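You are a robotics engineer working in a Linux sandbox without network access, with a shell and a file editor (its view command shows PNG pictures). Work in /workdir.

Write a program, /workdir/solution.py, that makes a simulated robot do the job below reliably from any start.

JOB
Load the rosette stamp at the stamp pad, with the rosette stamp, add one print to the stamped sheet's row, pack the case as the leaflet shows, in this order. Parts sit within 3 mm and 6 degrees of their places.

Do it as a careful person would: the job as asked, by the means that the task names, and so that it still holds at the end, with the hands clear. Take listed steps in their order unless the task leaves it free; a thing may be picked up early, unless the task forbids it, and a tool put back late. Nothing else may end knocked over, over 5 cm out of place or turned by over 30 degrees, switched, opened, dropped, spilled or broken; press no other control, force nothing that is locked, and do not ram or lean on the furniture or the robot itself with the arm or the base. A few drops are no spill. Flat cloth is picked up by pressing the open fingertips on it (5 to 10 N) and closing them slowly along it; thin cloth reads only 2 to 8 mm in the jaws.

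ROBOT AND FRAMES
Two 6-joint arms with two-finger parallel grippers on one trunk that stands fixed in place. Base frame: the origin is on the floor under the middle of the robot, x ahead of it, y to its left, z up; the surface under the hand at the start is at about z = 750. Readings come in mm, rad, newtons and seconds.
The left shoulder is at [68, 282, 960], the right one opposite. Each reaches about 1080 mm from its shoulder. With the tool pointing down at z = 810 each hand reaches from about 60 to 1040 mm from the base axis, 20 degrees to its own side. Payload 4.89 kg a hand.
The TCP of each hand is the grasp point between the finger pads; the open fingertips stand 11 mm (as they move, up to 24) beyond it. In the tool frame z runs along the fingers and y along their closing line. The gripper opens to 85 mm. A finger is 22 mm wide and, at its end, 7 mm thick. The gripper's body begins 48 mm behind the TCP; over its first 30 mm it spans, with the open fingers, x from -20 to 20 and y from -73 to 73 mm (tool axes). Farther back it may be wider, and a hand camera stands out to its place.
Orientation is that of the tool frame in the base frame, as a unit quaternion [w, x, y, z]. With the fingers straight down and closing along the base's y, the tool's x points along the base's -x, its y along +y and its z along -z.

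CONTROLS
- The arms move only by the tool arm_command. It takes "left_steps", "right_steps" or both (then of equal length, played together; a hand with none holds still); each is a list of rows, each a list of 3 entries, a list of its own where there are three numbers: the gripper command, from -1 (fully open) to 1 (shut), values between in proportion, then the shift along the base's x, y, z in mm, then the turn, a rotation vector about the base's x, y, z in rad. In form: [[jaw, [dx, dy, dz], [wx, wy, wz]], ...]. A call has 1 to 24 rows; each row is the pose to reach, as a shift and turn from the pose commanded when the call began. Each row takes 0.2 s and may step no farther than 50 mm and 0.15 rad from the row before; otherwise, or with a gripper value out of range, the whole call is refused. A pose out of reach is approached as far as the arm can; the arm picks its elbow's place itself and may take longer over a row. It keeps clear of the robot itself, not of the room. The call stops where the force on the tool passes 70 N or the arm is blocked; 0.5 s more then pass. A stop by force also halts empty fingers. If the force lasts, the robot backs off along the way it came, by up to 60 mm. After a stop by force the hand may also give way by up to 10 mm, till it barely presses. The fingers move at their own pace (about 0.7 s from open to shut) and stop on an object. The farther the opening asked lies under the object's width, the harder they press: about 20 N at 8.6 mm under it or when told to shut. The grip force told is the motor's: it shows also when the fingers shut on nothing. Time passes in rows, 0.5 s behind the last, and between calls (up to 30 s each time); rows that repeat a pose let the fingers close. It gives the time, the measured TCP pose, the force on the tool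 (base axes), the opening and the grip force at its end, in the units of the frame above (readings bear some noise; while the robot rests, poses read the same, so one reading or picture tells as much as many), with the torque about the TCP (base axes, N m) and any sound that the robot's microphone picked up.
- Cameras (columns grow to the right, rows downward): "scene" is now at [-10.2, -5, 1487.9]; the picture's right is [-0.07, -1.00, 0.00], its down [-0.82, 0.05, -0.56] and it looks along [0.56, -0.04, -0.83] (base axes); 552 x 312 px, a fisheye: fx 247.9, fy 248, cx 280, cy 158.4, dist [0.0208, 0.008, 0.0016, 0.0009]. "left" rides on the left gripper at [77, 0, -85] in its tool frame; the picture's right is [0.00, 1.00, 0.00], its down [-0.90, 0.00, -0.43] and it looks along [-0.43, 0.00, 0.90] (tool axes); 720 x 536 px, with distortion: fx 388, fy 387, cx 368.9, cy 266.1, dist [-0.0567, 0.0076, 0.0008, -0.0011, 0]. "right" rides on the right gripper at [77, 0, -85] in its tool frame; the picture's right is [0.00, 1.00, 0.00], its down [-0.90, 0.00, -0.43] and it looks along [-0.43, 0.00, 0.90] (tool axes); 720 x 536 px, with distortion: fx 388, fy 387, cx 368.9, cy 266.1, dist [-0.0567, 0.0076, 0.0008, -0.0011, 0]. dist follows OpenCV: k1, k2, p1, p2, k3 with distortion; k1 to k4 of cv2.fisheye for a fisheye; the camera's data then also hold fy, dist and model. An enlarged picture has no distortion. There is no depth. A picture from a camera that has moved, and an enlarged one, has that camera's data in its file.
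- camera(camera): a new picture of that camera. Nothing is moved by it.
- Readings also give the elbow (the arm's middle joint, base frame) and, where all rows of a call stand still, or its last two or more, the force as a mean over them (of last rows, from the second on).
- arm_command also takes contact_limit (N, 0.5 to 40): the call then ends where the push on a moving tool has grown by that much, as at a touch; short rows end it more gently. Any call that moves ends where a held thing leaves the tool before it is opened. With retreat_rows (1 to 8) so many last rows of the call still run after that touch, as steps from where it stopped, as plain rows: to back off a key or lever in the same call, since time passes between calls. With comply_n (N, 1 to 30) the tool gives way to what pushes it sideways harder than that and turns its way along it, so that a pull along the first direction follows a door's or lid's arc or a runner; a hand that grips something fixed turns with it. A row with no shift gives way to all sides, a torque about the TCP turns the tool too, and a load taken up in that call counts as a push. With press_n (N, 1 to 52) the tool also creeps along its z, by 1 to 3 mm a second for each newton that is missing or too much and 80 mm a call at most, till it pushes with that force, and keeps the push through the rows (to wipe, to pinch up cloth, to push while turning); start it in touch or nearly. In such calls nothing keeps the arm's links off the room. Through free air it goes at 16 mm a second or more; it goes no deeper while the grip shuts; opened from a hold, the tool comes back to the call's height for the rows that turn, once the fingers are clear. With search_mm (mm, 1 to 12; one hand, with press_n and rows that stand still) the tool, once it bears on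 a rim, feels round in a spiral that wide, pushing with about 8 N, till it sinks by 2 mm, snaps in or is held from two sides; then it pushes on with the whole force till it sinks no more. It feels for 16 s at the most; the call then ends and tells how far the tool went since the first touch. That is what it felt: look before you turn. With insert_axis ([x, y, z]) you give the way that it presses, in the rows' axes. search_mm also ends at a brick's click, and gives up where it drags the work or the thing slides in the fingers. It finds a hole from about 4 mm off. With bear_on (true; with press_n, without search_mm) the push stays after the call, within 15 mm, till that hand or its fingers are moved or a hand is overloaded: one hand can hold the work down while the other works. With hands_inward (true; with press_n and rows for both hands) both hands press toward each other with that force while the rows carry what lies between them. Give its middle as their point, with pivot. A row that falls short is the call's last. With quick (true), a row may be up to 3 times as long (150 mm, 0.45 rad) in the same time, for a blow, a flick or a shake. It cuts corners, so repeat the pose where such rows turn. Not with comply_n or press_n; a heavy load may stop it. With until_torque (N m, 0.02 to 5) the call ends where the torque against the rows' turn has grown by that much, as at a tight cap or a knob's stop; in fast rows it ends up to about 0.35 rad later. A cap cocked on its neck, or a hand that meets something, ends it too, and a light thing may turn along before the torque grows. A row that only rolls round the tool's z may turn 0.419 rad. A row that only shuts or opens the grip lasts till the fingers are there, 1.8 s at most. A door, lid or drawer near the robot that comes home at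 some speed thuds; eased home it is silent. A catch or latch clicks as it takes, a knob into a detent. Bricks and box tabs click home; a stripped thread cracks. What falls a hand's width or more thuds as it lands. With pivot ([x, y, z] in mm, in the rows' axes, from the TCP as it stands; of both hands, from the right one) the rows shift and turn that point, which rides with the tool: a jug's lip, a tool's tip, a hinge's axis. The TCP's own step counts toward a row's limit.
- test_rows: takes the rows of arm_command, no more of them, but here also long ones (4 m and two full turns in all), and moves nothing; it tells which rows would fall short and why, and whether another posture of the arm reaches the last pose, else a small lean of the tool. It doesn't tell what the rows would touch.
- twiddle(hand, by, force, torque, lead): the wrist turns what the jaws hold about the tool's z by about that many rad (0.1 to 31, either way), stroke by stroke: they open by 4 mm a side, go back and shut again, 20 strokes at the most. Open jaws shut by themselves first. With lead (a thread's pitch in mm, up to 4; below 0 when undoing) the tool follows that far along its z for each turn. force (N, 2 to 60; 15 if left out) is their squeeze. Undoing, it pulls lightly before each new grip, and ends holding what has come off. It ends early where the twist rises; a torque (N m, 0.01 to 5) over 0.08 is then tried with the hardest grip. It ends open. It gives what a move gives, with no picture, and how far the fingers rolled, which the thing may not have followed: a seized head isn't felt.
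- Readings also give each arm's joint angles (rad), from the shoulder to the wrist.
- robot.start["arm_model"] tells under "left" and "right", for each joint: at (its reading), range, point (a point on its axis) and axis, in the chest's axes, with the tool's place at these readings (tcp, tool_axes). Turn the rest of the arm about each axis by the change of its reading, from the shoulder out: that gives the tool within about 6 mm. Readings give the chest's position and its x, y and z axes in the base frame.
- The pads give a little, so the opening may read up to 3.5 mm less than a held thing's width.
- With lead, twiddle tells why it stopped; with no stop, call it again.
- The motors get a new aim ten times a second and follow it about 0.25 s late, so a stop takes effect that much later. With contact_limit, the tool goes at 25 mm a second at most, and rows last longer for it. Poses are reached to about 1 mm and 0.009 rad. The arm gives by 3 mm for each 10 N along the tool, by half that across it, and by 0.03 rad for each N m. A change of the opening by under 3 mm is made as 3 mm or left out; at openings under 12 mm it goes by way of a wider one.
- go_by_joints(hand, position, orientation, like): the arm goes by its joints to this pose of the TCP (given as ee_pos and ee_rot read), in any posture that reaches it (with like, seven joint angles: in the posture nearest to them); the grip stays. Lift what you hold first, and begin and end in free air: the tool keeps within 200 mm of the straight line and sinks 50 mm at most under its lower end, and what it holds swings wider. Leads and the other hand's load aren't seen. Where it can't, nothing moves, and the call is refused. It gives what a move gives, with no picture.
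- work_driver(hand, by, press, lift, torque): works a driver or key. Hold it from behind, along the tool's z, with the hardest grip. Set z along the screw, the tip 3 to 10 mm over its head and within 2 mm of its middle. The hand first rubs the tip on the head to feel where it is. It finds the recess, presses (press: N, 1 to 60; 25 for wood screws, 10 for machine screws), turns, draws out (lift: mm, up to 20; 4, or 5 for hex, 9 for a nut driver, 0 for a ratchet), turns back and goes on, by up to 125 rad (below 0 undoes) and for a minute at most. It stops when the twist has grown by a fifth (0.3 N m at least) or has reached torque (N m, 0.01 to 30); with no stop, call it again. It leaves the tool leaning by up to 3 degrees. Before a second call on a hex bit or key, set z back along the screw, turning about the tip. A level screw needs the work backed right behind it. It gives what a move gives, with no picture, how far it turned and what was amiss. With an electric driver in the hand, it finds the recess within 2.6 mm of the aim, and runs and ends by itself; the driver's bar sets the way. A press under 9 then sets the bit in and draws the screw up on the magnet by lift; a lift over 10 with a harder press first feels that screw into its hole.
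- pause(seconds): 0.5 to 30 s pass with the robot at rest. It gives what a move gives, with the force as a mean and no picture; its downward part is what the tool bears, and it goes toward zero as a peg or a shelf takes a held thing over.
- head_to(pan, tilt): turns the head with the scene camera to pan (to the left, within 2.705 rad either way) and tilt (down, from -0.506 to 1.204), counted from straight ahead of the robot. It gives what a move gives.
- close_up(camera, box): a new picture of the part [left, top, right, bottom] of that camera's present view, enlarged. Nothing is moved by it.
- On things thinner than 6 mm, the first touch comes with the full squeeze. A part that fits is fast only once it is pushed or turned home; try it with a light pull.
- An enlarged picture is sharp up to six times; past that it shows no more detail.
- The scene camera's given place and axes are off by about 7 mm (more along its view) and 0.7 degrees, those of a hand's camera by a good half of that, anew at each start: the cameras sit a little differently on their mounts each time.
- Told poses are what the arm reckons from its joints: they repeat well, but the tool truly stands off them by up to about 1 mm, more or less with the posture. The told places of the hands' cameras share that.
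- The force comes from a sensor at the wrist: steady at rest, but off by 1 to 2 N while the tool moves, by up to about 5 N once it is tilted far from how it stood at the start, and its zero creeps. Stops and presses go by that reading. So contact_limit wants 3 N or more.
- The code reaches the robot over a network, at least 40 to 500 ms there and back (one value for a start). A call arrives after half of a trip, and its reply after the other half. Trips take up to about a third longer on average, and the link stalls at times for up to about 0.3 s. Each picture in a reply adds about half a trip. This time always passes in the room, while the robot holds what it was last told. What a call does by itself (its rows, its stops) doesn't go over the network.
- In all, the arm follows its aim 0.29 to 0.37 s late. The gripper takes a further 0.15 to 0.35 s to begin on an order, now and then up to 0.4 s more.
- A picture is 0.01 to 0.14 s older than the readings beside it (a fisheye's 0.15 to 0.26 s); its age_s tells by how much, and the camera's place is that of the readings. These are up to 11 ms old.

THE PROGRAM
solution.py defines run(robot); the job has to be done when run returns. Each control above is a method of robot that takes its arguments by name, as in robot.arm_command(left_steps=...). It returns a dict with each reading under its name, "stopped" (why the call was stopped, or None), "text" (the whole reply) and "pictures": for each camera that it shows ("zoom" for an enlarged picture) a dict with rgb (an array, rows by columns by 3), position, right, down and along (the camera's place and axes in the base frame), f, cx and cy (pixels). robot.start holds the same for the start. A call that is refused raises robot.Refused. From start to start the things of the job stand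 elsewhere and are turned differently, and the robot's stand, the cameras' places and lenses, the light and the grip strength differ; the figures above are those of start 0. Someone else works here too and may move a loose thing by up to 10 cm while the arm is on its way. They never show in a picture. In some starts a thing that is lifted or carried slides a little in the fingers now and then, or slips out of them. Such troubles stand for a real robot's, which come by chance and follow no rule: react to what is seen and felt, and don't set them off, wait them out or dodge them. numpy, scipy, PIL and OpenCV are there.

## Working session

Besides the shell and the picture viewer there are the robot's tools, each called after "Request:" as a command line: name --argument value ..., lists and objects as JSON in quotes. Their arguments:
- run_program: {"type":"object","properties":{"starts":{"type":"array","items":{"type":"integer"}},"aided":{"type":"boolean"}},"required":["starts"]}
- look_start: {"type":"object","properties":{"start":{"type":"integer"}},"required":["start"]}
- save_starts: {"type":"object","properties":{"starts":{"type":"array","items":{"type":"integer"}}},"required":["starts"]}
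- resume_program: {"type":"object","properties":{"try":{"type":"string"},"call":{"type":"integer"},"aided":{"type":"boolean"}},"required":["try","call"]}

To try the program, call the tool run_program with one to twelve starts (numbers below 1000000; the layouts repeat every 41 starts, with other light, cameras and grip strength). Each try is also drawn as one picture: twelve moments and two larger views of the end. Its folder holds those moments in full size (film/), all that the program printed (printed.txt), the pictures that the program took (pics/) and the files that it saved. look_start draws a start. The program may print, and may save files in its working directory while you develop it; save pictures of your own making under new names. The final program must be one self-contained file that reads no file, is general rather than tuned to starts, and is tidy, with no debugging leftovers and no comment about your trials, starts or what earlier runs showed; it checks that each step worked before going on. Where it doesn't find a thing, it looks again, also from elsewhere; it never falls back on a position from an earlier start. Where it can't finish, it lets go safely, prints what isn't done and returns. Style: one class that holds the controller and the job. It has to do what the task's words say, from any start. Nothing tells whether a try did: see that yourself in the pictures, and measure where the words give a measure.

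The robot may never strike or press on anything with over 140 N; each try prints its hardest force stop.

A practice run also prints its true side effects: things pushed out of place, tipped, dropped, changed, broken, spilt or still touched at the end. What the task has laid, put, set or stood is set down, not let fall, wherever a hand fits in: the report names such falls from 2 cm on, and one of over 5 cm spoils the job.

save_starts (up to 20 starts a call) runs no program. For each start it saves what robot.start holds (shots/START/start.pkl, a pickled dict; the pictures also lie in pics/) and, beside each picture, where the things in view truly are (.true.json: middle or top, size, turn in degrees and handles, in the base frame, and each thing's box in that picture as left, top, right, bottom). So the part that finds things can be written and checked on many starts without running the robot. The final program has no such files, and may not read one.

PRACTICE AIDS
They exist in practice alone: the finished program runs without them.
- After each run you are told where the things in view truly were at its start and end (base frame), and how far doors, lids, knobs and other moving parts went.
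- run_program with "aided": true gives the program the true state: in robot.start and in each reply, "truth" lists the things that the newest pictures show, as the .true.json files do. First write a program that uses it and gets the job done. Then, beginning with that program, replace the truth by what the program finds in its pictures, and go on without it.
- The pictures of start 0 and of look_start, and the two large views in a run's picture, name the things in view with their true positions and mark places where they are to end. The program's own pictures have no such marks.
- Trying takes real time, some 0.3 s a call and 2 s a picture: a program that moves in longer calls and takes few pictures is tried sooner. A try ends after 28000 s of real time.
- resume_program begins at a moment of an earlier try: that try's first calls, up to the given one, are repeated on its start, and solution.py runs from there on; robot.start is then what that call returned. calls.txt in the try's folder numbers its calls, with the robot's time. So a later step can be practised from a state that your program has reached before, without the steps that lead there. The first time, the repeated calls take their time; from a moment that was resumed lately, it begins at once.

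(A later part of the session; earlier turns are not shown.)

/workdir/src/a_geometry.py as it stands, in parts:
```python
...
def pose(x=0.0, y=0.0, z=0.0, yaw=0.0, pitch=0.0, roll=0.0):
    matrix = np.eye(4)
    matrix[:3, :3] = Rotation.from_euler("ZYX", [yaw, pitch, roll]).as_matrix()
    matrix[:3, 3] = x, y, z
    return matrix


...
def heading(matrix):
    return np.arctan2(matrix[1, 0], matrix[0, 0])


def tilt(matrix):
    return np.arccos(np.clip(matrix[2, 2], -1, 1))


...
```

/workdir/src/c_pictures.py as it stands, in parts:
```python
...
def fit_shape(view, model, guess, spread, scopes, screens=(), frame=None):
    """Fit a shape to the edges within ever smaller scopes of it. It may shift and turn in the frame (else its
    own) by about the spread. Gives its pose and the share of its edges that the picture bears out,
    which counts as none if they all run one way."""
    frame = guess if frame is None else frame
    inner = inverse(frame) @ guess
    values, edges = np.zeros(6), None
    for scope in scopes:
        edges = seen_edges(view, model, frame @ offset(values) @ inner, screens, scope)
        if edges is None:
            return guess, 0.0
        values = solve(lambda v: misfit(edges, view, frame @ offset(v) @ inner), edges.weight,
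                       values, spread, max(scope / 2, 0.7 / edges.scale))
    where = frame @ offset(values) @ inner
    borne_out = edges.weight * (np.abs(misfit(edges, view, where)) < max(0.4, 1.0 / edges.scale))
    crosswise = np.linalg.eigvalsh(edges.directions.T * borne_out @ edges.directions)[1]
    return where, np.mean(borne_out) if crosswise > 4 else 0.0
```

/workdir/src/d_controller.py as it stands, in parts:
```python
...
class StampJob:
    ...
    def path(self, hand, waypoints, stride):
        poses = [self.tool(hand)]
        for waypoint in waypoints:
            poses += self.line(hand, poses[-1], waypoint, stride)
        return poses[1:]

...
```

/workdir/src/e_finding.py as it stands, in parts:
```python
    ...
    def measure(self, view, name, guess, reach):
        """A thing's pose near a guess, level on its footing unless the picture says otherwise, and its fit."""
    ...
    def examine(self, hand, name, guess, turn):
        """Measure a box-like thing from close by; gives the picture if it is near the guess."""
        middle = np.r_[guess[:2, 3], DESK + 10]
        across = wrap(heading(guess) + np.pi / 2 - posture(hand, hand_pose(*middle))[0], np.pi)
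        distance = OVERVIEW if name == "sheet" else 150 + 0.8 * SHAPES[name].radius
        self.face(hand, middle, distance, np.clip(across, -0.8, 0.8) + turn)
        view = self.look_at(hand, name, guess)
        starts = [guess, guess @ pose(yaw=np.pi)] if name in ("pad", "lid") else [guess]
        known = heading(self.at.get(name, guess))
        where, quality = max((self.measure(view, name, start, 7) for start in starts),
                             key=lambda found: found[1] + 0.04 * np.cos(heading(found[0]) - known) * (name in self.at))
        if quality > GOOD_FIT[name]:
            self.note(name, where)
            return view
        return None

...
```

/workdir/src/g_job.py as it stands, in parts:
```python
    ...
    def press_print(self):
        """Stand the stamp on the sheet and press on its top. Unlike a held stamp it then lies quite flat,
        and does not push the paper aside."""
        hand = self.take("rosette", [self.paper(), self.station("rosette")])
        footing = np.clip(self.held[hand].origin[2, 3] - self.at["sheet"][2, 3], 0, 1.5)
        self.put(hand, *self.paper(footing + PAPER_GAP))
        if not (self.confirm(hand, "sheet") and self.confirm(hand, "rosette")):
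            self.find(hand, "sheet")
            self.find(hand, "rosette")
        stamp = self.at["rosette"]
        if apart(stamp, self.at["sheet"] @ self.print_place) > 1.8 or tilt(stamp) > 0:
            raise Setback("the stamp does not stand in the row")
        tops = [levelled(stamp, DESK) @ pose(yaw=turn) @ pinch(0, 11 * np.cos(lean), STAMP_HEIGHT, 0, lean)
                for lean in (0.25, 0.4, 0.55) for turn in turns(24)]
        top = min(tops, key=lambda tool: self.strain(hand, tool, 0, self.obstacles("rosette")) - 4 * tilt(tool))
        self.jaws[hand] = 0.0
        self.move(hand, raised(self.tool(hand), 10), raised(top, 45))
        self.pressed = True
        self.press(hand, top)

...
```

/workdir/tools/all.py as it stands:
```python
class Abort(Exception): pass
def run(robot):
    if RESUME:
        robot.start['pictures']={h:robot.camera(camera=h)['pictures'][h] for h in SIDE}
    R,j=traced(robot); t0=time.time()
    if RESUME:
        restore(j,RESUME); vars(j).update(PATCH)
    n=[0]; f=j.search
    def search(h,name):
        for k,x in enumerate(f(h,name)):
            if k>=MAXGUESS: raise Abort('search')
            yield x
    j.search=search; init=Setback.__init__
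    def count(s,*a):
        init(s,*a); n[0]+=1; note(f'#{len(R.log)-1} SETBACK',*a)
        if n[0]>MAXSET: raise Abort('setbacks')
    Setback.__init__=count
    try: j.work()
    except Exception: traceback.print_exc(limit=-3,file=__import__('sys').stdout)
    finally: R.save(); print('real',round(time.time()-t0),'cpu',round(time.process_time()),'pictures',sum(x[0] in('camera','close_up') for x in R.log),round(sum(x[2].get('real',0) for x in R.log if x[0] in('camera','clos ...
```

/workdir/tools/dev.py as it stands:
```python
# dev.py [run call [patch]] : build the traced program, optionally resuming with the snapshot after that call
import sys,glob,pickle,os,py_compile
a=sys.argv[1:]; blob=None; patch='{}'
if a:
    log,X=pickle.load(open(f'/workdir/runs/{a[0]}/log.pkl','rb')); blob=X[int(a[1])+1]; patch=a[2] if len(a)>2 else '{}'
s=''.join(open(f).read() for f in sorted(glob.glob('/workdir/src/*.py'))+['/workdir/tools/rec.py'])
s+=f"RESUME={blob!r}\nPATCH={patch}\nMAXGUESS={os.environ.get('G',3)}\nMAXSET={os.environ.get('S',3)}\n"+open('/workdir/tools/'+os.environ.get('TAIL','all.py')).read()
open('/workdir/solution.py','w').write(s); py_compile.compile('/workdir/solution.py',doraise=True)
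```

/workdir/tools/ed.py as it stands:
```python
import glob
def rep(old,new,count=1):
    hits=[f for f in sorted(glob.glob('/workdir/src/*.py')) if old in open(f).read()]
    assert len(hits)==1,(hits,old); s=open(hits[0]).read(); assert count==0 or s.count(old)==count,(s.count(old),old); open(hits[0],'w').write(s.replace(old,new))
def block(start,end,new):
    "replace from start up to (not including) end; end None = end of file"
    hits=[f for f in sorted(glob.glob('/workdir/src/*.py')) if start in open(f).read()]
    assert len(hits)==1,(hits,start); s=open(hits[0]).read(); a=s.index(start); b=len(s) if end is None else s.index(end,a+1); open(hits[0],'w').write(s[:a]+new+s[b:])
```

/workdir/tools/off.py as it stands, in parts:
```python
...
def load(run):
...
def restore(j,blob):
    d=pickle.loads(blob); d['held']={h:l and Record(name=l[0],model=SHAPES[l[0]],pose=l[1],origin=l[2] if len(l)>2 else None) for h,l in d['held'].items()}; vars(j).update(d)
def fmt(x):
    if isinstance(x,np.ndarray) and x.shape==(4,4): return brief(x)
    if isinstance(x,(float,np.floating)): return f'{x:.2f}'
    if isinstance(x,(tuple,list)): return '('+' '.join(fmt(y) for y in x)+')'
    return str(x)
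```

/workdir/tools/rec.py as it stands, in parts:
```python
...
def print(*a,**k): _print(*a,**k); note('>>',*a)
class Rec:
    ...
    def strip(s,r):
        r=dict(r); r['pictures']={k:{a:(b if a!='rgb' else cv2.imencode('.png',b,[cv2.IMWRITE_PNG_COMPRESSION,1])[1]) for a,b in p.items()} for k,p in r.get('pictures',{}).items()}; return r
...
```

View /tmp/m.png

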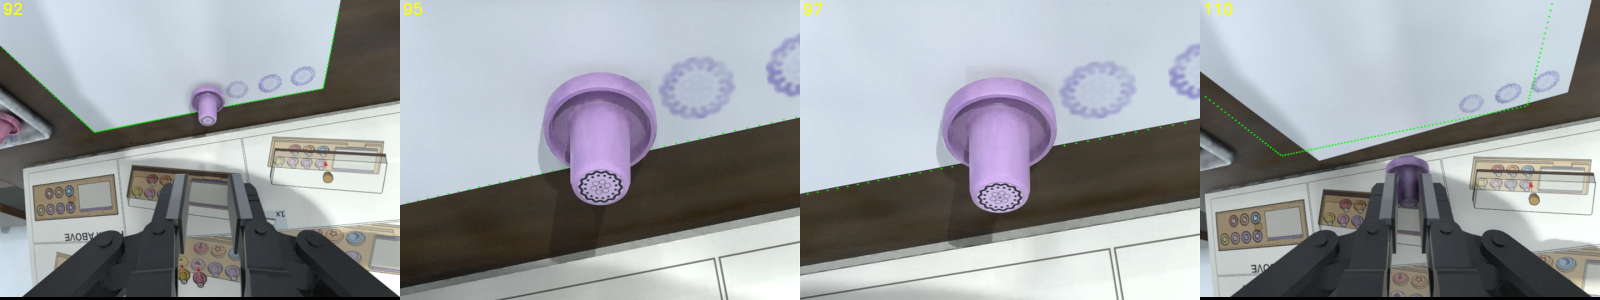

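```bash
cd /workdir/tools; cat > /tmp/e.py <<'E'
from ed import *
rep('''    which counts as none if they all run one way."""''','''    which counts as none if only those that run one way are."""''')
rep('''    crosswise = np.linalg.eigvalsh(edges.directions.T * borne_out @ edges.directions)[1]
    return where, np.mean(borne_out) if crosswise > 4 else 0.0''','''    expected, crosswise = (np.linalg.eigvalsh(edges.directions.T * share @ edges.directions)[1]
                           for share in (1.0, borne_out))
    return where, np.mean(borne_out) if crosswise > min(4, 0.3 * expected - 1) else 0.0''')
rep("or tilt(stamp) > 0:","or tilt(stamp) > 0.05:")
rep('''        starts = [guess, guess @ pose(yaw=np.pi)] if name in ("pad", "lid") else [guess]
        known = heading(self.at.get(name, guess))
        where, quality = max((self.measure(view, name, start, 7) for start in starts),
                             key=lambda found: found[1] + 0.04 * np.cos(heading(found[0]) - known) * (name in self.at))
''','''        starts = [guess]
        if name in ("pad", "lid"):
            starts.append(guess @ pose(y=-6 * (name == "lid"), yaw=np.pi))
            if name in self.at:
                starts = [max(starts, key=lambda start: np.cos(heading(start) - heading(self.at[name])))]
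        where, quality = max((self.measure(view, name, start, 7) for start in starts), key=lambda found: found[1])
''')
E
PYTHONPATH=. python3 /tmp/e.py; cd ..; cat > /tmp/t.py <<'E'
import sys,re; sys.path.insert(0,'/workdir/tools')
from off import *
for run in sorted(glob.glob('/workdir/runs/02*')+glob.glob('/workdir/runs/019*')):
    run=os.path.basename(run)
    try: L=[l for l in open(f'/workdir/runs/{run}/trace.txt') if ' exam lid True' in l]
    except Exception: continue
    if not L: continue
    j,log,V,X=load(run); k=int(L[0].split()[0][1:]); v=V[k](); restore(j,X[k+1]); T=j.at.pop('lid')
    a=j.measure(v,'lid',T,7); b=j.measure(v,'lid',T@pose(y=-6,yaw=np.pi),7)
    print(run,k,fmt(a),fmt(b),L[0].split('true')[-1].strip())
E
python3 /tmp/t.py
```

```text
019_start1 37 ([923.69 214.50 752.67 | -88.9 t0.0] 0.98) ([917.32 214.38 752.89 | 91.1 t0.0] 0.91) [923.0, 215.0] 752.0 -89.0 t0
019_start23 37 ([776.72 211.11 752.56 | -81.2 t0.0] 0.97) ([770.69 210.18 752.57 | 98.8 t0.0] 0.91) [778.0, 210.0] 752.0 -81.0 t0
019_start29 37 ([814.23 215.65 752.16 | -66.6 t0.0] 0.98) ([808.61 213.22 752.18 | 113.4 t0.0] 0.91) [814.0, 217.0] 752.0 -66.0 t0
019_start3 37 ([886.35 192.74 752.47 | -63.5 t0.0] 0.97) ([880.71 189.94 752.65 | 116.5 t0.0] 0.93) [886.0, 193.0] 752.0 -64.0 t0
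019_start37 37 ([757.14 378.67 753.58 | -72.3 t0.0] 0.97) ([751.33 376.81 753.58 | 107.7 t0.0] 0.93) [757.0, 378.0] 752.0 -72.0 t0
019_start8 37 ([873.26 262.93 752.85 | -49.2 t0.0] 0.98) ([868.65 258.95 752.86 | 130.8 t0.0] 0.90) [874.0, 264.0] 752.0 -49.0 t0
020_start1 43 ([923.76 214.69 752.63 | -88.9 t0.0] 0.97) ([917.35 214.57 752.89 | 91.1 t0.0] 0.91) [923.0, 215.0] 752.0 -89.0 t0
020_start21 43 ([958.80 315.96 752.45 | -41.4 t0.0] 0.98) ([954.58 311.21 752.71 | 138.6 t0.0] 0.91) [960.0, 316.0] 752.0 -41.0 t0
020_start22 43 ([821.69 351.60 752.24 | -62.7 t0.0] 0.97) ([816.24 348.79 752.24 | 117.3 t0.0] 0.89) [822.0, 351.0] 752.0 -63.0 t0
020_start24 43 ([877.66 303.24 753.26 | -58.0 t0.0] 0.97) ([872.49 300.01 753.27 | 122.0 t0.0] 0.89) [878.0, 303.0] 752.0 -58.0 t0
020_start31 43 ([760.09 175.18 752.58 | -82.3 t0.0] 0.97) ([754.01 174.36 752.59 | 97.7 t0.0] 0.91) [761.0, 176.0] 752.0 -82.0 t0
020_start37 45 ([756.73 378.61 752.54 | -72.4 t0.0] 0.97) ([750.90 376.76 752.54 | 107.6 t0.0] 0.92) [757.0, 378.0] 752.0 -72.0 t0
020_start40 43 ([884.25 376.39 752.84 | -75.3 t0.0] 0.96) ([878.22 374.82 752.94 | 104.7 t0.0] 0.92) [884.0, 376.0] 752.0 -75.0 t0
020_start8 43 ([873.43 262.63 753.37 | -49.3 t0.0] 0.98) ([868.81 258.67 753.37 | 130.7 t0.0] 0.90) [874.0, 264.0] 752.0 -49.0 t0
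```

```bash
cd /workdir; S=10 G=10 python3 tools/dev.py
```

```text
(no output)
```

Request:
run_program --starts '[21,37,2,4,5,6,7,9]' --aided true

```text
start 21: the program ran to its end; ended at 608 s after 307 calls; force stops 0; side effects: none; picture: runs/021_start21/film.png
truly, at the start (base frame, mm): rosette stamp middle [850.0, 273.0, 763.0], turned -140.0 degrees; stamp pad middle [961.0, 317.0, 757.0], turned -41.0 degrees; stamped sheet middle [822.0, 59.0, 750.0], its own corners [[674.0, 165.0, 750.0], [673.0, -45.0, 750.0], [970.0, -46.0, 750.0], [971.0, 164.0, 750.0]], 100% lying open; stamp case middle [599.0, -191.0, 756.0], turned -105.0 degrees; stamp pad lid middle [960.0, 316.0, 758.0], turned -41.0 degrees; star stamp middle [689.0, 237.0, 763.0], turned 156.0 degrees; heart stamp middle [916.0, -123.0, 767.0], turned -60.0 degrees; sun stamp middle [915.0, -170.0, 767.0], turned -96.0 degrees; moon stamp middle [919.0, -211.0, 767.0], turned -66.0 degrees; flower stamp middle [874.0, -126.0, 767.0], turned -59.0 degrees; arrow stamp middle [873.0, -213.0, 767.0], turned -76.0 degrees; clear hood middle [771.0, -201.0, 778.0], turned -86.0 degrees; leaf stamp middle [870.0, -174.0, 767.0], turned -63.0 degrees; drop stamp middle [877.0, -256.0, 767.0], turned -110.0 degrees; picture stamp tray middle [896.0, -191.0, 756.0], turned -88.0 degrees; invoice middle [755.0, -425.0, 750.0], its own corners [[646.0, -357.0, 750.0], [654.0, -505.0, 750.0], [864.0, -494.0, 750.0], [856.0, -346.0, 750.0]], 100% lying open
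truly, at the end (base frame, mm): rosette stamp middle [617.0, -201.0, 769.0], turned -105.0 degrees; stamp pad middle [616.0, -124.0, 763.0], turned -105.0 degrees; stamped sheet middle [822.0, 59.0, 750.0], its own corners [[674.0, 165.0, 750.0], [673.0, -45.0, 750.0], [970.0, -46.0, 750.0], [971.0, 164.0, 750.0]], 100% lying open; stamp case middle [599.0, -190.0, 756.0], turned -105.0 degrees; stamp pad lid middle [616.0, -123.0, 764.0], turned -105.0 degrees; star stamp middle [608.0, -233.0, 769.0], turned 111.0 degrees; heart stamp middle [600.0, -264.0, 769.0], turned -105.0 degrees; sun stamp middle [592.0, -296.0, 769.0], turned -45.0 degrees; moon stamp middle [579.0, -190.0, 769.0], turned -105.0 degrees; flower stamp middle [570.0, -222.0, 769.0], turned -34.0 degrees; arrow stamp middle [561.0, -254.0, 769.0], turned -106.0 degrees; clear hood middle [600.0, -190.0, 784.0], turned -105.0 degrees
truly, parts that move: red ink pad lid turns from 0 (shut) to 125 (open) degrees: -0 at the start, -0 to -0 on the way, -0 at the end; phrase stamp wheel turns from 0 (shut) to 270 (open) degrees: 0 at the start, 0 to 0 on the way, 0 at the end; pre-inked stamp top slides from 0 (shut) to 8 (open) mm: -0 at the start, -0 to -0 on the way, -0 at the end; blue ink pad lid turns from 0 (shut) to 125 (open) degrees: -0 at the start, -0 to -0 on the way, -0 at the end
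The print is made and the case is packed.
real 1130 cpu 62 pictures 103 152

start 37: the program ran to its end; ended at 717 s after 318 calls; force stops 0; side effects: none; picture: runs/021_start37/film.png
truly, at the start (base frame, mm): rosette stamp middle [754.0, 264.0, 763.0], turned 87.0 degrees; stamp pad middle [758.0, 379.0, 757.0], turned -72.0 degrees; stamped sheet middle [672.0, 110.0, 750.0], its own corners [[524.0, 215.0, 750.0], [523.0, 5.0, 750.0], [820.0, 4.0, 750.0], [821.0, 214.0, 750.0]], 100% lying open; stamp case middle [447.0, -151.0, 756.0], turned 128.0 degrees; stamp pad lid middle [757.0, 378.0, 758.0], turned -72.0 degrees; star stamp middle [630.0, 311.0, 763.0], turned 26.0 degrees; heart stamp middle [771.0, -84.0, 767.0], turned -57.0 degrees; sun stamp middle [772.0, -131.0, 767.0], turned -93.0 degrees; moon stamp middle [778.0, -172.0, 767.0], turned -64.0 degrees; flower stamp middle [729.0, -89.0, 767.0], turned -57.0 degrees; arrow stamp middle [732.0, -176.0, 767.0], turned -74.0 degrees; clear hood middle [627.0, -148.0, 778.0], turned -90.0 degrees; leaf stamp middle [728.0, -137.0, 767.0], turned -60.0 degrees; drop stamp middle [738.0, -219.0, 767.0], turned -108.0 degrees; picture stamp tray middle [755.0, -153.0, 756.0], turned -86.0 degrees; invoice middle [605.0, -375.0, 750.0], its own corners [[496.0, -307.0, 750.0], [504.0, -454.0, 750.0], [714.0, -443.0, 750.0], [706.0, -296.0, 750.0]], 100% lying open
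truly, at the end (base frame, mm): rosette stamp middle [428.0, -160.0, 769.0], turned 127.0 degrees; stamp pad middle [488.0, -206.0, 763.0], turned 128.0 degrees; stamped sheet middle [672.0, 110.0, 750.0], its own corners [[524.0, 215.0, 750.0], [523.0, 5.0, 750.0], [820.0, 4.0, 750.0], [821.0, 214.0, 750.0]], 100% lying open; stamp case middle [447.0, -151.0, 756.0], turned 128.0 degrees; stamp pad lid middle [488.0, -205.0, 764.0], turned 128.0 degrees; star stamp middle [407.0, -133.0, 769.0], turned -16.0 degrees; heart stamp middle [387.0, -106.0, 769.0], turned 128.0 degrees; sun stamp middle [367.0, -80.0, 769.0], turned -142.0 degrees; flower stamp middle [439.0, -109.0, 769.0], turned -89.0 degrees; arrow stamp middle [418.0, -83.0, 769.0], turned 128.0 degrees; clear hood middle [447.0, -151.0, 784.0], turned -52.0 degrees; seal press lever middle [570.0, -812.0, 832.0], turned to -0.0 degrees (shut 0.0, open 31.0); rocker blotter middle [530.0, -565.0, 778.0], turned -84.0 degrees; seal press die middle [570.0, -757.0, 770.0], slid to -0.0 (shut 0.0, open 4.0); seal press middle [570.0, -805.0, 778.0], turned 180.0 degrees; phrase stamp middle [630.0, -535.0, 794.0], turned -95.0 degrees
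truly, parts that move: red ink pad lid turns from 0 (shut) to 125 (open) degrees: -0 at the start, -0 to -0 on the way, -0 at the end; pre-inked stamp top slides from 0 (shut) to 8 (open) mm: -0 at the start, -0 to -0 on the way, -0 at the end; blue ink pad lid turns from 0 (shut) to 125 (open) degrees: -0 at the start, -0 to -0 on the way, -0 at the end; seal press lever turns from 0 (shut) to 31 (open) degrees: -0 at the start, -0 to -0 on the way, -0 at the end; seal press die slides from 0 (shut) to 4 (open) mm: -0 at the start, -0 to -0 on the way, -0 at the end; phrase stamp wheel turns from 0 (shut) to 270 (open) degrees: 0 at the start, 0 to 0 on the way, 0 at the end
Trying again: the pad slipped out of the fingers.
Trying again: the hood cannot be made out in the fingers.
The print is made and the case is packed.
real 1390 cpu 62 pictures 106 191

start 2: the program ran to its end; ended at 640 s after 337 calls; force stops 0; side effects: none; picture: runs/021_start2/film.png
truly, at the start (base frame, mm): rosette stamp middle [846.0, 258.0, 763.0], turned -105.0 degrees; stamp pad middle [718.0, 374.0, 757.0], turned -26.0 degrees; stamped sheet middle [722.0, 109.0, 750.0], its own corners [[574.0, 215.0, 750.0], [573.0, 5.0, 750.0], [870.0, 4.0, 750.0], [871.0, 214.0, 750.0]], 100% lying open; stamp case middle [516.0, -160.0, 756.0], turned -86.0 degrees; stamp pad lid middle [718.0, 372.0, 758.0], turned -26.0 degrees; star stamp middle [690.0, 266.0, 763.0], turned 90.0 degrees; heart stamp middle [827.0, -58.0, 767.0], turned -61.0 degrees; sun stamp middle [824.0, -104.0, 767.0], turned -97.0 degrees; moon stamp middle [827.0, -146.0, 767.0], turned -68.0 degrees; flower stamp middle [784.0, -60.0, 767.0], turned -61.0 degrees; arrow stamp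 middle [781.0, -146.0, 767.0], turned -78.0 degrees; clear hood middle [663.0, -157.0, 778.0], turned -86.0 degrees; invoice middle [655.0, -375.0, 750.0], its own corners [[546.0, -307.0, 750.0], [554.0, -455.0, 750.0], [764.0, -444.0, 750.0], [756.0, -296.0, 750.0]], 100% lying open; drop stamp middle [784.0, -190.0, 767.0], turned -112.0 degrees; leaf stamp middle [779.0, -108.0, 767.0], turned -64.0 degrees; picture stamp tray middle [805.0, -125.0, 756.0], turned -90.0 degrees
truly, at the end (base frame, mm): rosette stamp middle [537.0, -164.0, 769.0], turned -86.0 degrees; stamp pad middle [512.0, -93.0, 763.0], turned -86.0 degrees; stamped sheet middle [721.0, 110.0, 750.0], its own corners [[572.0, 214.0, 750.0], [573.0, 4.0, 750.0], [870.0, 5.0, 750.0], [869.0, 215.0, 750.0]], 100% lying open; stamp case middle [517.0, -160.0, 756.0], turned -86.0 degrees; stamp pad lid middle [511.0, -93.0, 764.0], turned -86.0 degrees; star stamp middle [539.0, -197.0, 769.0], turned 57.0 degrees; heart stamp middle [542.0, -230.0, 769.0], turned -84.0 degrees; sun stamp middle [544.0, -263.0, 769.0], turned -176.0 degrees; flower stamp middle [499.0, -199.0, 769.0], turned -13.0 degrees; arrow stamp middle [502.0, -233.0, 769.0], turned -86.0 degrees; clear hood middle [517.0, -159.0, 784.0], turned -86.0 degrees; rocker blotter middle [580.0, -565.0, 778.0], turned -84.0 degrees; seal press lever middle [620.0, -813.0, 832.0], turned to -0.0 degrees (shut 0.0, open 31.0); seal press die middle [620.0, -757.0, 770.0], slid to -0.0 (shut 0.0, open 4.0); seal press middle [620.0, -805.0, 778.0], turned 180.0 degrees; phrase stamp middle [680.0, -535.0, 794.0], turned -95.0 degrees
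truly, parts that move: seal press lever turns from 0 (shut) to 31 (open) degrees: -0 at the start, -0 to -0 on the way, -0 at the end; seal press die slides from 0 (shut) to 4 (open) mm: -0 at the start, -0 to -0 on the way, -0 at the end; red ink pad lid turns from 0 (shut) to 125 (open) degrees: -0 at the start, -0 to -0 on the way, -0 at the end; phrase stamp wheel turns from 0 (shut) to 270 (open) degrees: 0 at the start, 0 to 0 on the way, 0 at the end; blue ink pad lid turns from 0 (shut) to 125 (open) degrees: -0 at the start, -0 to -0 on the way, -0 at the end
Trying again: the rosette slipped out of the fingers.
Trying again: the heart does not sit right.
Trying again: the fingers did not close on the flower.
Trying again: the hood cannot be made out in the fingers.
The print is made and the case is packed.
real 1171 cpu 69 pictures 116 147

start 4: the program ran to its end; ended at 753 s after 345 calls; force stops 0; side effects: none; picture: runs/021_start4/film.png
truly, at the start (base frame, mm): rosette stamp middle [828.0, 293.0, 763.0], turned -148.0 degrees; stamp pad middle [774.0, 418.0, 757.0], turned -56.0 degrees; stamped sheet middle [722.0, 109.0, 750.0], its own corners [[574.0, 215.0, 750.0], [573.0, 5.0, 750.0], [870.0, 4.0, 750.0], [871.0, 214.0, 750.0]], 100% lying open; stamp case middle [548.0, -129.0, 756.0], turned -92.0 degrees; stamp pad lid middle [773.0, 417.0, 758.0], turned -56.0 degrees; star stamp middle [627.0, 243.0, 763.0], turned 140.0 degrees; heart stamp middle [827.0, -58.0, 767.0], turned -61.0 degrees; sun stamp middle [824.0, -104.0, 767.0], turned -97.0 degrees; moon stamp middle [827.0, -146.0, 767.0], turned -68.0 degrees; flower stamp middle [784.0, -60.0, 767.0], turned -61.0 degrees; arrow stamp middle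 [781.0, -146.0, 767.0], turned -78.0 degrees; clear hood middle [693.0, -127.0, 778.0], turned -90.0 degrees; drop stamp middle [784.0, -190.0, 767.0], turned -112.0 degrees; leaf stamp middle [779.0, -108.0, 767.0], turned -64.0 degrees; invoice middle [655.0, -375.0, 750.0], its own corners [[546.0, -307.0, 750.0], [554.0, -455.0, 750.0], [764.0, -444.0, 750.0], [756.0, -296.0, 750.0]], 100% lying open; tick stamp middle [827.0, -192.0, 767.0], turned -91.0 degrees
truly, at the end (base frame, mm): rosette stamp middle [568.0, -135.0, 769.0], turned 88.0 degrees; stamp pad middle [550.0, -61.0, 763.0], turned -92.0 degrees; stamped sheet middle [722.0, 109.0, 750.0], its own corners [[574.0, 215.0, 750.0], [573.0, 5.0, 750.0], [870.0, 4.0, 750.0], [871.0, 214.0, 750.0]], 100% lying open; stamp case middle [548.0, -129.0, 756.0], turned -92.0 degrees; stamp pad lid middle [549.0, -61.0, 764.0], turned -92.0 degrees; star stamp middle [567.0, -169.0, 769.0], turned 51.0 degrees; heart stamp middle [566.0, -202.0, 769.0], turned -92.0 degrees; sun stamp middle [565.0, -234.0, 769.0], turned -62.0 degrees; flower stamp middle [527.0, -166.0, 769.0], turned -20.0 degrees; arrow stamp middle [527.0, -201.0, 769.0], turned -92.0 degrees; clear hood middle [548.0, -129.0, 784.0], turned -92.0 degrees; rocker blotter middle [580.0, -565.0, 778.0], turned -84.0 degrees; seal press lever middle [620.0, -813.0, 832.0], turned to -0.0 degrees (shut 0.0, open 31.0); seal press die middle [620.0, -757.0, 770.0], slid to -0.0 (shut 0.0, open 4.0); seal press middle [620.0, -805.0, 778.0], turned 180.0 degrees; phrase stamp middle [680.0, -535.0, 794.0], turned -95.0 degrees
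truly, parts that move: phrase stamp wheel turns from 0 (shut) to 270 (open) degrees: 0 at the start, 0 to 0 on the way, 0 at the end; pre-inked stamp top slides from 0 (shut) to 8 (open) mm: -0 at the start, -0 to -0 on the way, -0 at the end; numbering machine knob slides from 0 (shut) to 15 (open) mm: -0 at the start, -0 to -0 on the way, -0 at the end; red ink pad lid turns from 0 (shut) to 125 (open) degrees: -0 at the start, -0 to -0 on the way, -0 at the end; seal press lever turns from 0 (shut) to 31 (open) degrees: -0 at the start, -0 to -0 on the way, -0 at the end; blue ink pad lid turns from 0 (shut) to 125 (open) degrees: -0 at the start, -0 to -0 on the way, -0 at the end; hole punch lever turns from 0 (shut) to 32 (open) degrees: -0 at the start, -0 to -0 on the way, -0 at the end; seal press die slides from 0 (shut) to 4 (open) mm: -0 at the start, -0 to -0 on the way, -0 at the end
Trying again: the case is nowhere to be seen.
Trying again: the case is nowhere to be seen.
Trying again: the case is nowhere to be seen.
Trying again: the case is nowhere to be seen.
The print is made and the case is packed.
real 1391 cpu 95 pictures 126 190

start 5: the program ran to its end; ended at 680 s after 309 calls; force stops 0; side effects: none; picture: runs/021_start5/film.png
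truly, at the start (base frame, mm): rosette stamp middle [826.0, 183.0, 763.0], turned -93.0 degrees; stamp pad middle [856.0, 296.0, 757.0], turned -29.0 degrees; stamped sheet middle [722.0, 59.0, 750.0], its own corners [[574.0, 165.0, 750.0], [573.0, -45.0, 750.0], [870.0, -46.0, 750.0], [871.0, 164.0, 750.0]], 100% lying open; stamp case middle [563.0, -219.0, 756.0], turned -91.0 degrees; stamp pad lid middle [855.0, 295.0, 758.0], turned -29.0 degrees; star stamp middle [652.0, 221.0, 763.0], turned 103.0 degrees; heart stamp middle [826.0, -124.0, 767.0], turned -65.0 degrees; sun stamp middle [820.0, -171.0, 767.0], turned -101.0 degrees; moon stamp middle [821.0, -212.0, 767.0], turned -71.0 degrees; flower stamp middle [783.0, -124.0, 767.0], turned -65.0 degrees; arrow stamp middle [775.0, -210.0, 767.0], turned -81.0 degrees; clear hood middle [679.0, -181.0, 778.0], turned -92.0 degrees; drop stamp middle [775.0, -254.0, 767.0], turned -116.0 degrees; leaf stamp middle [775.0, -171.0, 767.0], turned -68.0 degrees; invoice middle [655.0, -425.0, 750.0], its own corners [[546.0, -357.0, 750.0], [554.0, -505.0, 750.0], [764.0, -494.0, 750.0], [756.0, -346.0, 750.0]], 100% lying open; picture stamp tray middle [800.0, -190.0, 756.0], turned -94.0 degrees
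truly, at the end (base frame, mm): rosette stamp middle [583.0, -225.0, 769.0], turned -91.0 degrees; stamp pad middle [564.0, -151.0, 763.0], turned -91.0 degrees; stamped sheet middle [722.0, 59.0, 750.0], its own corners [[574.0, 165.0, 750.0], [573.0, -45.0, 750.0], [870.0, -46.0, 750.0], [871.0, 164.0, 750.0]], 100% lying open; stamp case middle [563.0, -219.0, 756.0], turned -91.0 degrees; stamp pad lid middle [563.0, -151.0, 764.0], turned -91.0 degrees; star stamp middle [583.0, -259.0, 769.0], turned 52.0 degrees; heart stamp middle [582.0, -292.0, 769.0], turned -91.0 degrees; sun stamp middle [583.0, -324.0, 769.0], turned 179.0 degrees; moon stamp middle [543.0, -225.0, 769.0], turned -89.0 degrees; flower stamp middle [543.0, -258.0, 769.0], turned -163.0 degrees; arrow stamp middle [542.0, -291.0, 769.0], turned -90.0 degrees; clear hood middle [563.0, -220.0, 784.0], turned -91.0 degrees; rocker blotter middle [580.0, -615.0, 778.0], turned -84.0 degrees; seal press lever middle [620.0, -863.0, 832.0], turned to -0.0 degrees (shut 0.0, open 31.0); seal press die middle [620.0, -807.0, 770.0], slid to -0.0 (shut 0.0, open 4.0); phrase stamp middle [680.0, -585.0, 794.0], turned -95.0 degrees
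truly, parts that move: seal press lever turns from 0 (shut) to 31 (open) degrees: -0 at the start, -0 to -0 on the way, -0 at the end; red ink pad lid turns from 0 (shut) to 125 (open) degrees: -0 at the start, -0 to -0 on the way, -0 at the end; phrase stamp wheel turns from 0 (shut) to 270 (open) degrees: 0 at the start, 0 to 0 on the way, 0 at the end; pre-inked stamp top slides from 0 (shut) to 8 (open) mm: -0 at the start, -0 to -0 on the way, -0 at the end; blue ink pad lid turns from 0 (shut) to 125 (open) degrees: -0 at the start, -0 to -0 on the way, -0 at the end; seal press die slides from 0 (shut) to 4 (open) mm: -0 at the start, -0 to -0 on the way, -0 at the end
Trying again: the pad has been moved.
Trying again: the pad does not sit right.
The print is made and the case is packed.
real 1365 cpu 62 pictures 107 184

start 6: the program ran to its end; ended at 690 s after 300 calls; force stops 0; side effects: none; picture: runs/021_start6/film.png
truly, at the start (base frame, mm): rosette stamp middle [799.0, 270.0, 763.0], turned -120.0 degrees; stamp pad middle [845.0, 359.0, 757.0], turned -79.0 degrees; stamped sheet middle [722.0, 109.0, 750.0], its own corners [[574.0, 215.0, 750.0], [573.0, 5.0, 750.0], [870.0, 4.0, 750.0], [871.0, 214.0, 750.0]], 100% lying open; stamp case middle [498.0, -143.0, 756.0], turned -83.0 degrees; stamp pad lid middle [844.0, 359.0, 758.0], turned -79.0 degrees; star stamp middle [624.0, 306.0, 763.0], turned -90.0 degrees; heart stamp middle [827.0, -58.0, 767.0], turned -61.0 degrees; sun stamp middle [824.0, -104.0, 767.0], turned -97.0 degrees; moon stamp middle [827.0, -146.0, 767.0], turned -68.0 degrees; flower stamp middle [784.0, -60.0, 767.0], turned -61.0 degrees; arrow stamp middle [781.0, -146.0, 767.0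], turned -78.0 degrees; clear hood middle [680.0, -152.0, 778.0], turned -83.0 degrees; leaf stamp middle [779.0, -108.0, 767.0], turned -64.0 degrees; drop stamp middle [784.0, -190.0, 767.0], turned -112.0 degrees; picture stamp tray middle [805.0, -125.0, 756.0], turned -90.0 degrees; tick stamp middle [827.0, -192.0, 767.0], turned -91.0 degrees
truly, at the end (base frame, mm): rosette stamp middle [518.0, -147.0, 769.0], turned -84.0 degrees; stamp pad middle [490.0, -76.0, 763.0], turned -84.0 degrees; stamped sheet middle [722.0, 109.0, 750.0], its own corners [[574.0, 215.0, 750.0], [573.0, 5.0, 750.0], [870.0, 4.0, 750.0], [871.0, 214.0, 750.0]], 100% lying open; stamp case middle [498.0, -144.0, 756.0], turned -83.0 degrees; stamp pad lid middle [489.0, -76.0, 764.0], turned -84.0 degrees; star stamp middle [523.0, -179.0, 769.0], turned -155.0 degrees; heart stamp middle [527.0, -212.0, 769.0], turned -82.0 degrees; sun stamp middle [531.0, -245.0, 769.0], turned -174.0 degrees; flower stamp middle [483.0, -184.0, 769.0], turned -11.0 degrees; arrow stamp middle [487.0, -217.0, 769.0], turned -83.0 degrees; clear hood middle [498.0, -144.0, 784.0], turned -83.0 degrees; rocker blotter middle [580.0, -565.0, 778.0], turned -84.0 degrees; seal press lever middle [620.0, -813.0, 832.0], turned to -0.0 degrees (shut 0.0, open 31.0); seal press die middle [620.0, -757.0, 770.0], slid to -0.0 (shut 0.0, open 4.0); seal press middle [620.0, -805.0, 778.0], turned 180.0 degrees; phrase stamp middle [680.0, -535.0, 794.0], turned -95.0 degrees
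truly, parts that move: seal press lever turns from 0 (shut) to 31 (open) degrees: -0 at the start, -0 to -0 on the way, -0 at the end; red ink pad lid turns from 0 (shut) to 125 (open) degrees: -0 at the start, -0 to -0 on the way, -0 at the end; phrase stamp wheel turns from 0 (shut) to 270 (open) degrees: 0 at the start, 0 to 0 on the way, 0 at the end; blue ink pad lid turns from 0 (shut) to 125 (open) degrees: -0 at the start, -0 to -0 on the way, -0 at the end; pre-inked stamp top slides from 0 (shut) to 8 (open) mm: -0 at the start, -0 to -0 on the way, -0 at the end; seal press die slides from 0 (shut) to 4 (open) mm: -0 at the start, -0 to -0 on the way, -0 at the end
Trying again: the fingers did not close on the pad.
The print is made and the case is packed.
real 1252 cpu 59 pictures 103 195

start 7: the program ran to its end; ended at 625 s after 314 calls; force stops 0; side effects: none; picture: runs/021_start7/film.png
truly, at the start (base frame, mm): rosette stamp middle [863.0, 46.0, 763.0], turned -100.0 degrees; stamp pad middle [839.0, 141.0, 757.0], turned -41.0 degrees; stamped sheet middle [722.0, -90.0, 750.0], its own corners [[574.0, 15.0, 750.0], [573.0, -195.0, 750.0], [870.0, -196.0, 750.0], [871.0, 14.0, 750.0]], 100% lying open; stamp case middle [514.0, -356.0, 756.0], turned -114.0 degrees; stamp pad lid middle [838.0, 140.0, 758.0], turned -41.0 degrees; star stamp middle [718.0, 94.0, 763.0], turned -141.0 degrees; heart stamp middle [827.0, -258.0, 767.0], turned -61.0 degrees; sun stamp middle [824.0, -304.0, 767.0], turned -97.0 degrees; moon stamp middle [827.0, -346.0, 767.0], turned -68.0 degrees; flower stamp middle [784.0, -260.0, 767.0], turned -61.0 degrees; arrow stamp middle [781.0, -346.0, 767.0], turned -78.0 degrees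; clear hood middle [684.0, -358.0, 778.0], turned -88.0 degrees; invoice middle [655.0, -575.0, 750.0], its own corners [[546.0, -507.0, 750.0], [554.0, -654.0, 750.0], [764.0, -643.0, 750.0], [756.0, -496.0, 750.0]], 100% lying open; drop stamp middle [784.0, -390.0, 767.0], turned -112.0 degrees; leaf stamp middle [779.0, -308.0, 767.0], turned -64.0 degrees; tick stamp middle [827.0, -391.0, 767.0], turned -91.0 degrees
truly, at the end (base frame, mm): rosette stamp middle [530.0, -369.0, 769.0], turned -114.0 degrees; stamp pad middle [543.0, -294.0, 763.0], turned -114.0 degrees; stamped sheet middle [722.0, -90.0, 750.0], its own corners [[574.0, 15.0, 750.0], [573.0, -195.0, 750.0], [870.0, -196.0, 750.0], [871.0, 14.0, 750.0]], 100% lying open; stamp case middle [514.0, -356.0, 756.0], turned -114.0 degrees; stamp pad lid middle [542.0, -294.0, 764.0], turned -114.0 degrees; star stamp middle [517.0, -400.0, 769.0], turned 175.0 degrees; heart stamp middle [503.0, -429.0, 769.0], turned -114.0 degrees; sun stamp middle [491.0, -459.0, 769.0], turned -54.0 degrees; moon stamp middle [494.0, -353.0, 769.0], turned -114.0 degrees; flower stamp middle [480.0, -383.0, 769.0], turned -114.0 degrees; arrow stamp middle [467.0, -414.0, 769.0], turned -114.0 degrees; clear hood middle [515.0, -356.0, 784.0], turned -114.0 degrees; rocker blotter middle [580.0, -765.0, 778.0], turned -84.0 degrees; phrase stamp middle [680.0, -735.0, 794.0], turned -95.0 degrees
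truly, parts that move: red ink pad lid turns from 0 (shut) to 125 (open) degrees: -0 at the start, -0 to -0 on the way, -0 at the end; phrase stamp wheel turns from 0 (shut) to 270 (open) degrees: 0 at the start, 0 to 0 on the way, 0 at the end; pre-inked stamp top slides from 0 (shut) to 8 (open) mm: -0 at the start, -0 to -0 on the way, -0 at the end; blue ink pad lid turns from 0 (shut) to 125 (open) degrees: -0 at the start, -0 to -0 on the way, -0 at the end
Trying again: the lid has been moved.
The print is made and the case is packed.
real 1255 cpu 64 pictures 107 154

start 9: the program ran to its end; ended at 659 s after 289 calls; force stops 0; side effects: none; picture: runs/021_start9/film.png
truly, at the start (base frame, mm): rosette stamp middle [884.0, 212.0, 763.0], turned -128.0 degrees; stamp pad middle [816.0, 305.0, 757.0], turned -57.0 degrees; stamped sheet middle [822.0, 9.0, 750.0], its own corners [[674.0, 115.0, 750.0], [673.0, -95.0, 750.0], [970.0, -96.0, 750.0], [971.0, 114.0, 750.0]], 100% lying open; stamp case middle [646.0, -260.0, 756.0], turned -96.0 degrees; stamp pad lid middle [814.0, 304.0, 758.0], turned -57.0 degrees; star stamp middle [700.0, 194.0, 763.0], turned 73.0 degrees; heart stamp middle [923.0, -139.0, 767.0], turned -60.0 degrees; sun stamp middle [921.0, -185.0, 767.0], turned -96.0 degrees; moon stamp middle [925.0, -227.0, 767.0], turned -67.0 degrees; flower stamp middle [880.0, -141.0, 767.0], turned -60.0 degrees; arrow stamp middle [879.0, -228.0, 767.0], turned -77.0 degrees; clear hood middle [783.0, -245.0, 778.0], turned -88.0 degrees; invoice middle [755.0, -475.0, 750.0], its own corners [[646.0, -407.0, 750.0], [654.0, -555.0, 750.0], [864.0, -544.0, 750.0], [856.0, -396.0, 750.0]], 100% lying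 open; drop stamp middle [882.0, -271.0, 767.0], turned -111.0 degrees; leaf stamp middle [876.0, -189.0, 767.0], turned -63.0 degrees; tick stamp middle [926.0, -272.0, 767.0], turned -90.0 degrees
truly, at the end (base frame, mm): rosette stamp middle [666.0, -268.0, 769.0], turned -95.0 degrees; stamp pad middle [653.0, -192.0, 763.0], turned -95.0 degrees; stamped sheet middle [822.0, 9.0, 750.0], its own corners [[674.0, 115.0, 750.0], [673.0, -95.0, 750.0], [970.0, -96.0, 750.0], [971.0, 114.0, 750.0]], 100% lying open; stamp case middle [646.0, -260.0, 756.0], turned -96.0 degrees; stamp pad lid middle [651.0, -193.0, 764.0], turned -95.0 degrees; star stamp middle [661.0, -301.0, 769.0], turned 48.0 degrees; heart stamp middle [659.0, -334.0, 769.0], turned -96.0 degrees; sun stamp middle [656.0, -366.0, 769.0], turned -37.0 degrees; moon stamp middle [625.0, -263.0, 769.0], turned -94.0 degrees; flower stamp middle [622.0, -297.0, 769.0], turned -170.0 degrees; arrow stamp middle [619.0, -330.0, 769.0], turned -96.0 degrees; clear hood middle [646.0, -260.0, 784.0], turned -96.0 degrees; rocker blotter middle [680.0, -665.0, 778.0], turned -84.0 degrees
truly, parts that move: red ink pad lid turns from 0 (shut) to 125 (open) degrees: -0 at the start, -0 to -0 on the way, -0 at the end; phrase stamp wheel turns from 0 (shut) to 270 (open) degrees: 0 at the start, 0 to 0 on the way, 0 at the end; pre-inked stamp top slides from 0 (shut) to 8 (open) mm: -0 at the start, -0 to -0 on the way, -0 at the end; blue ink pad lid turns from 0 (shut) to 125 (open) degrees: -0 at the start, -0 to -0 on the way, -0 at the end
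Trying again: the star has been moved.
The print is made and the case is packed.
real 1255 cpu 61 pictures 101 175
```

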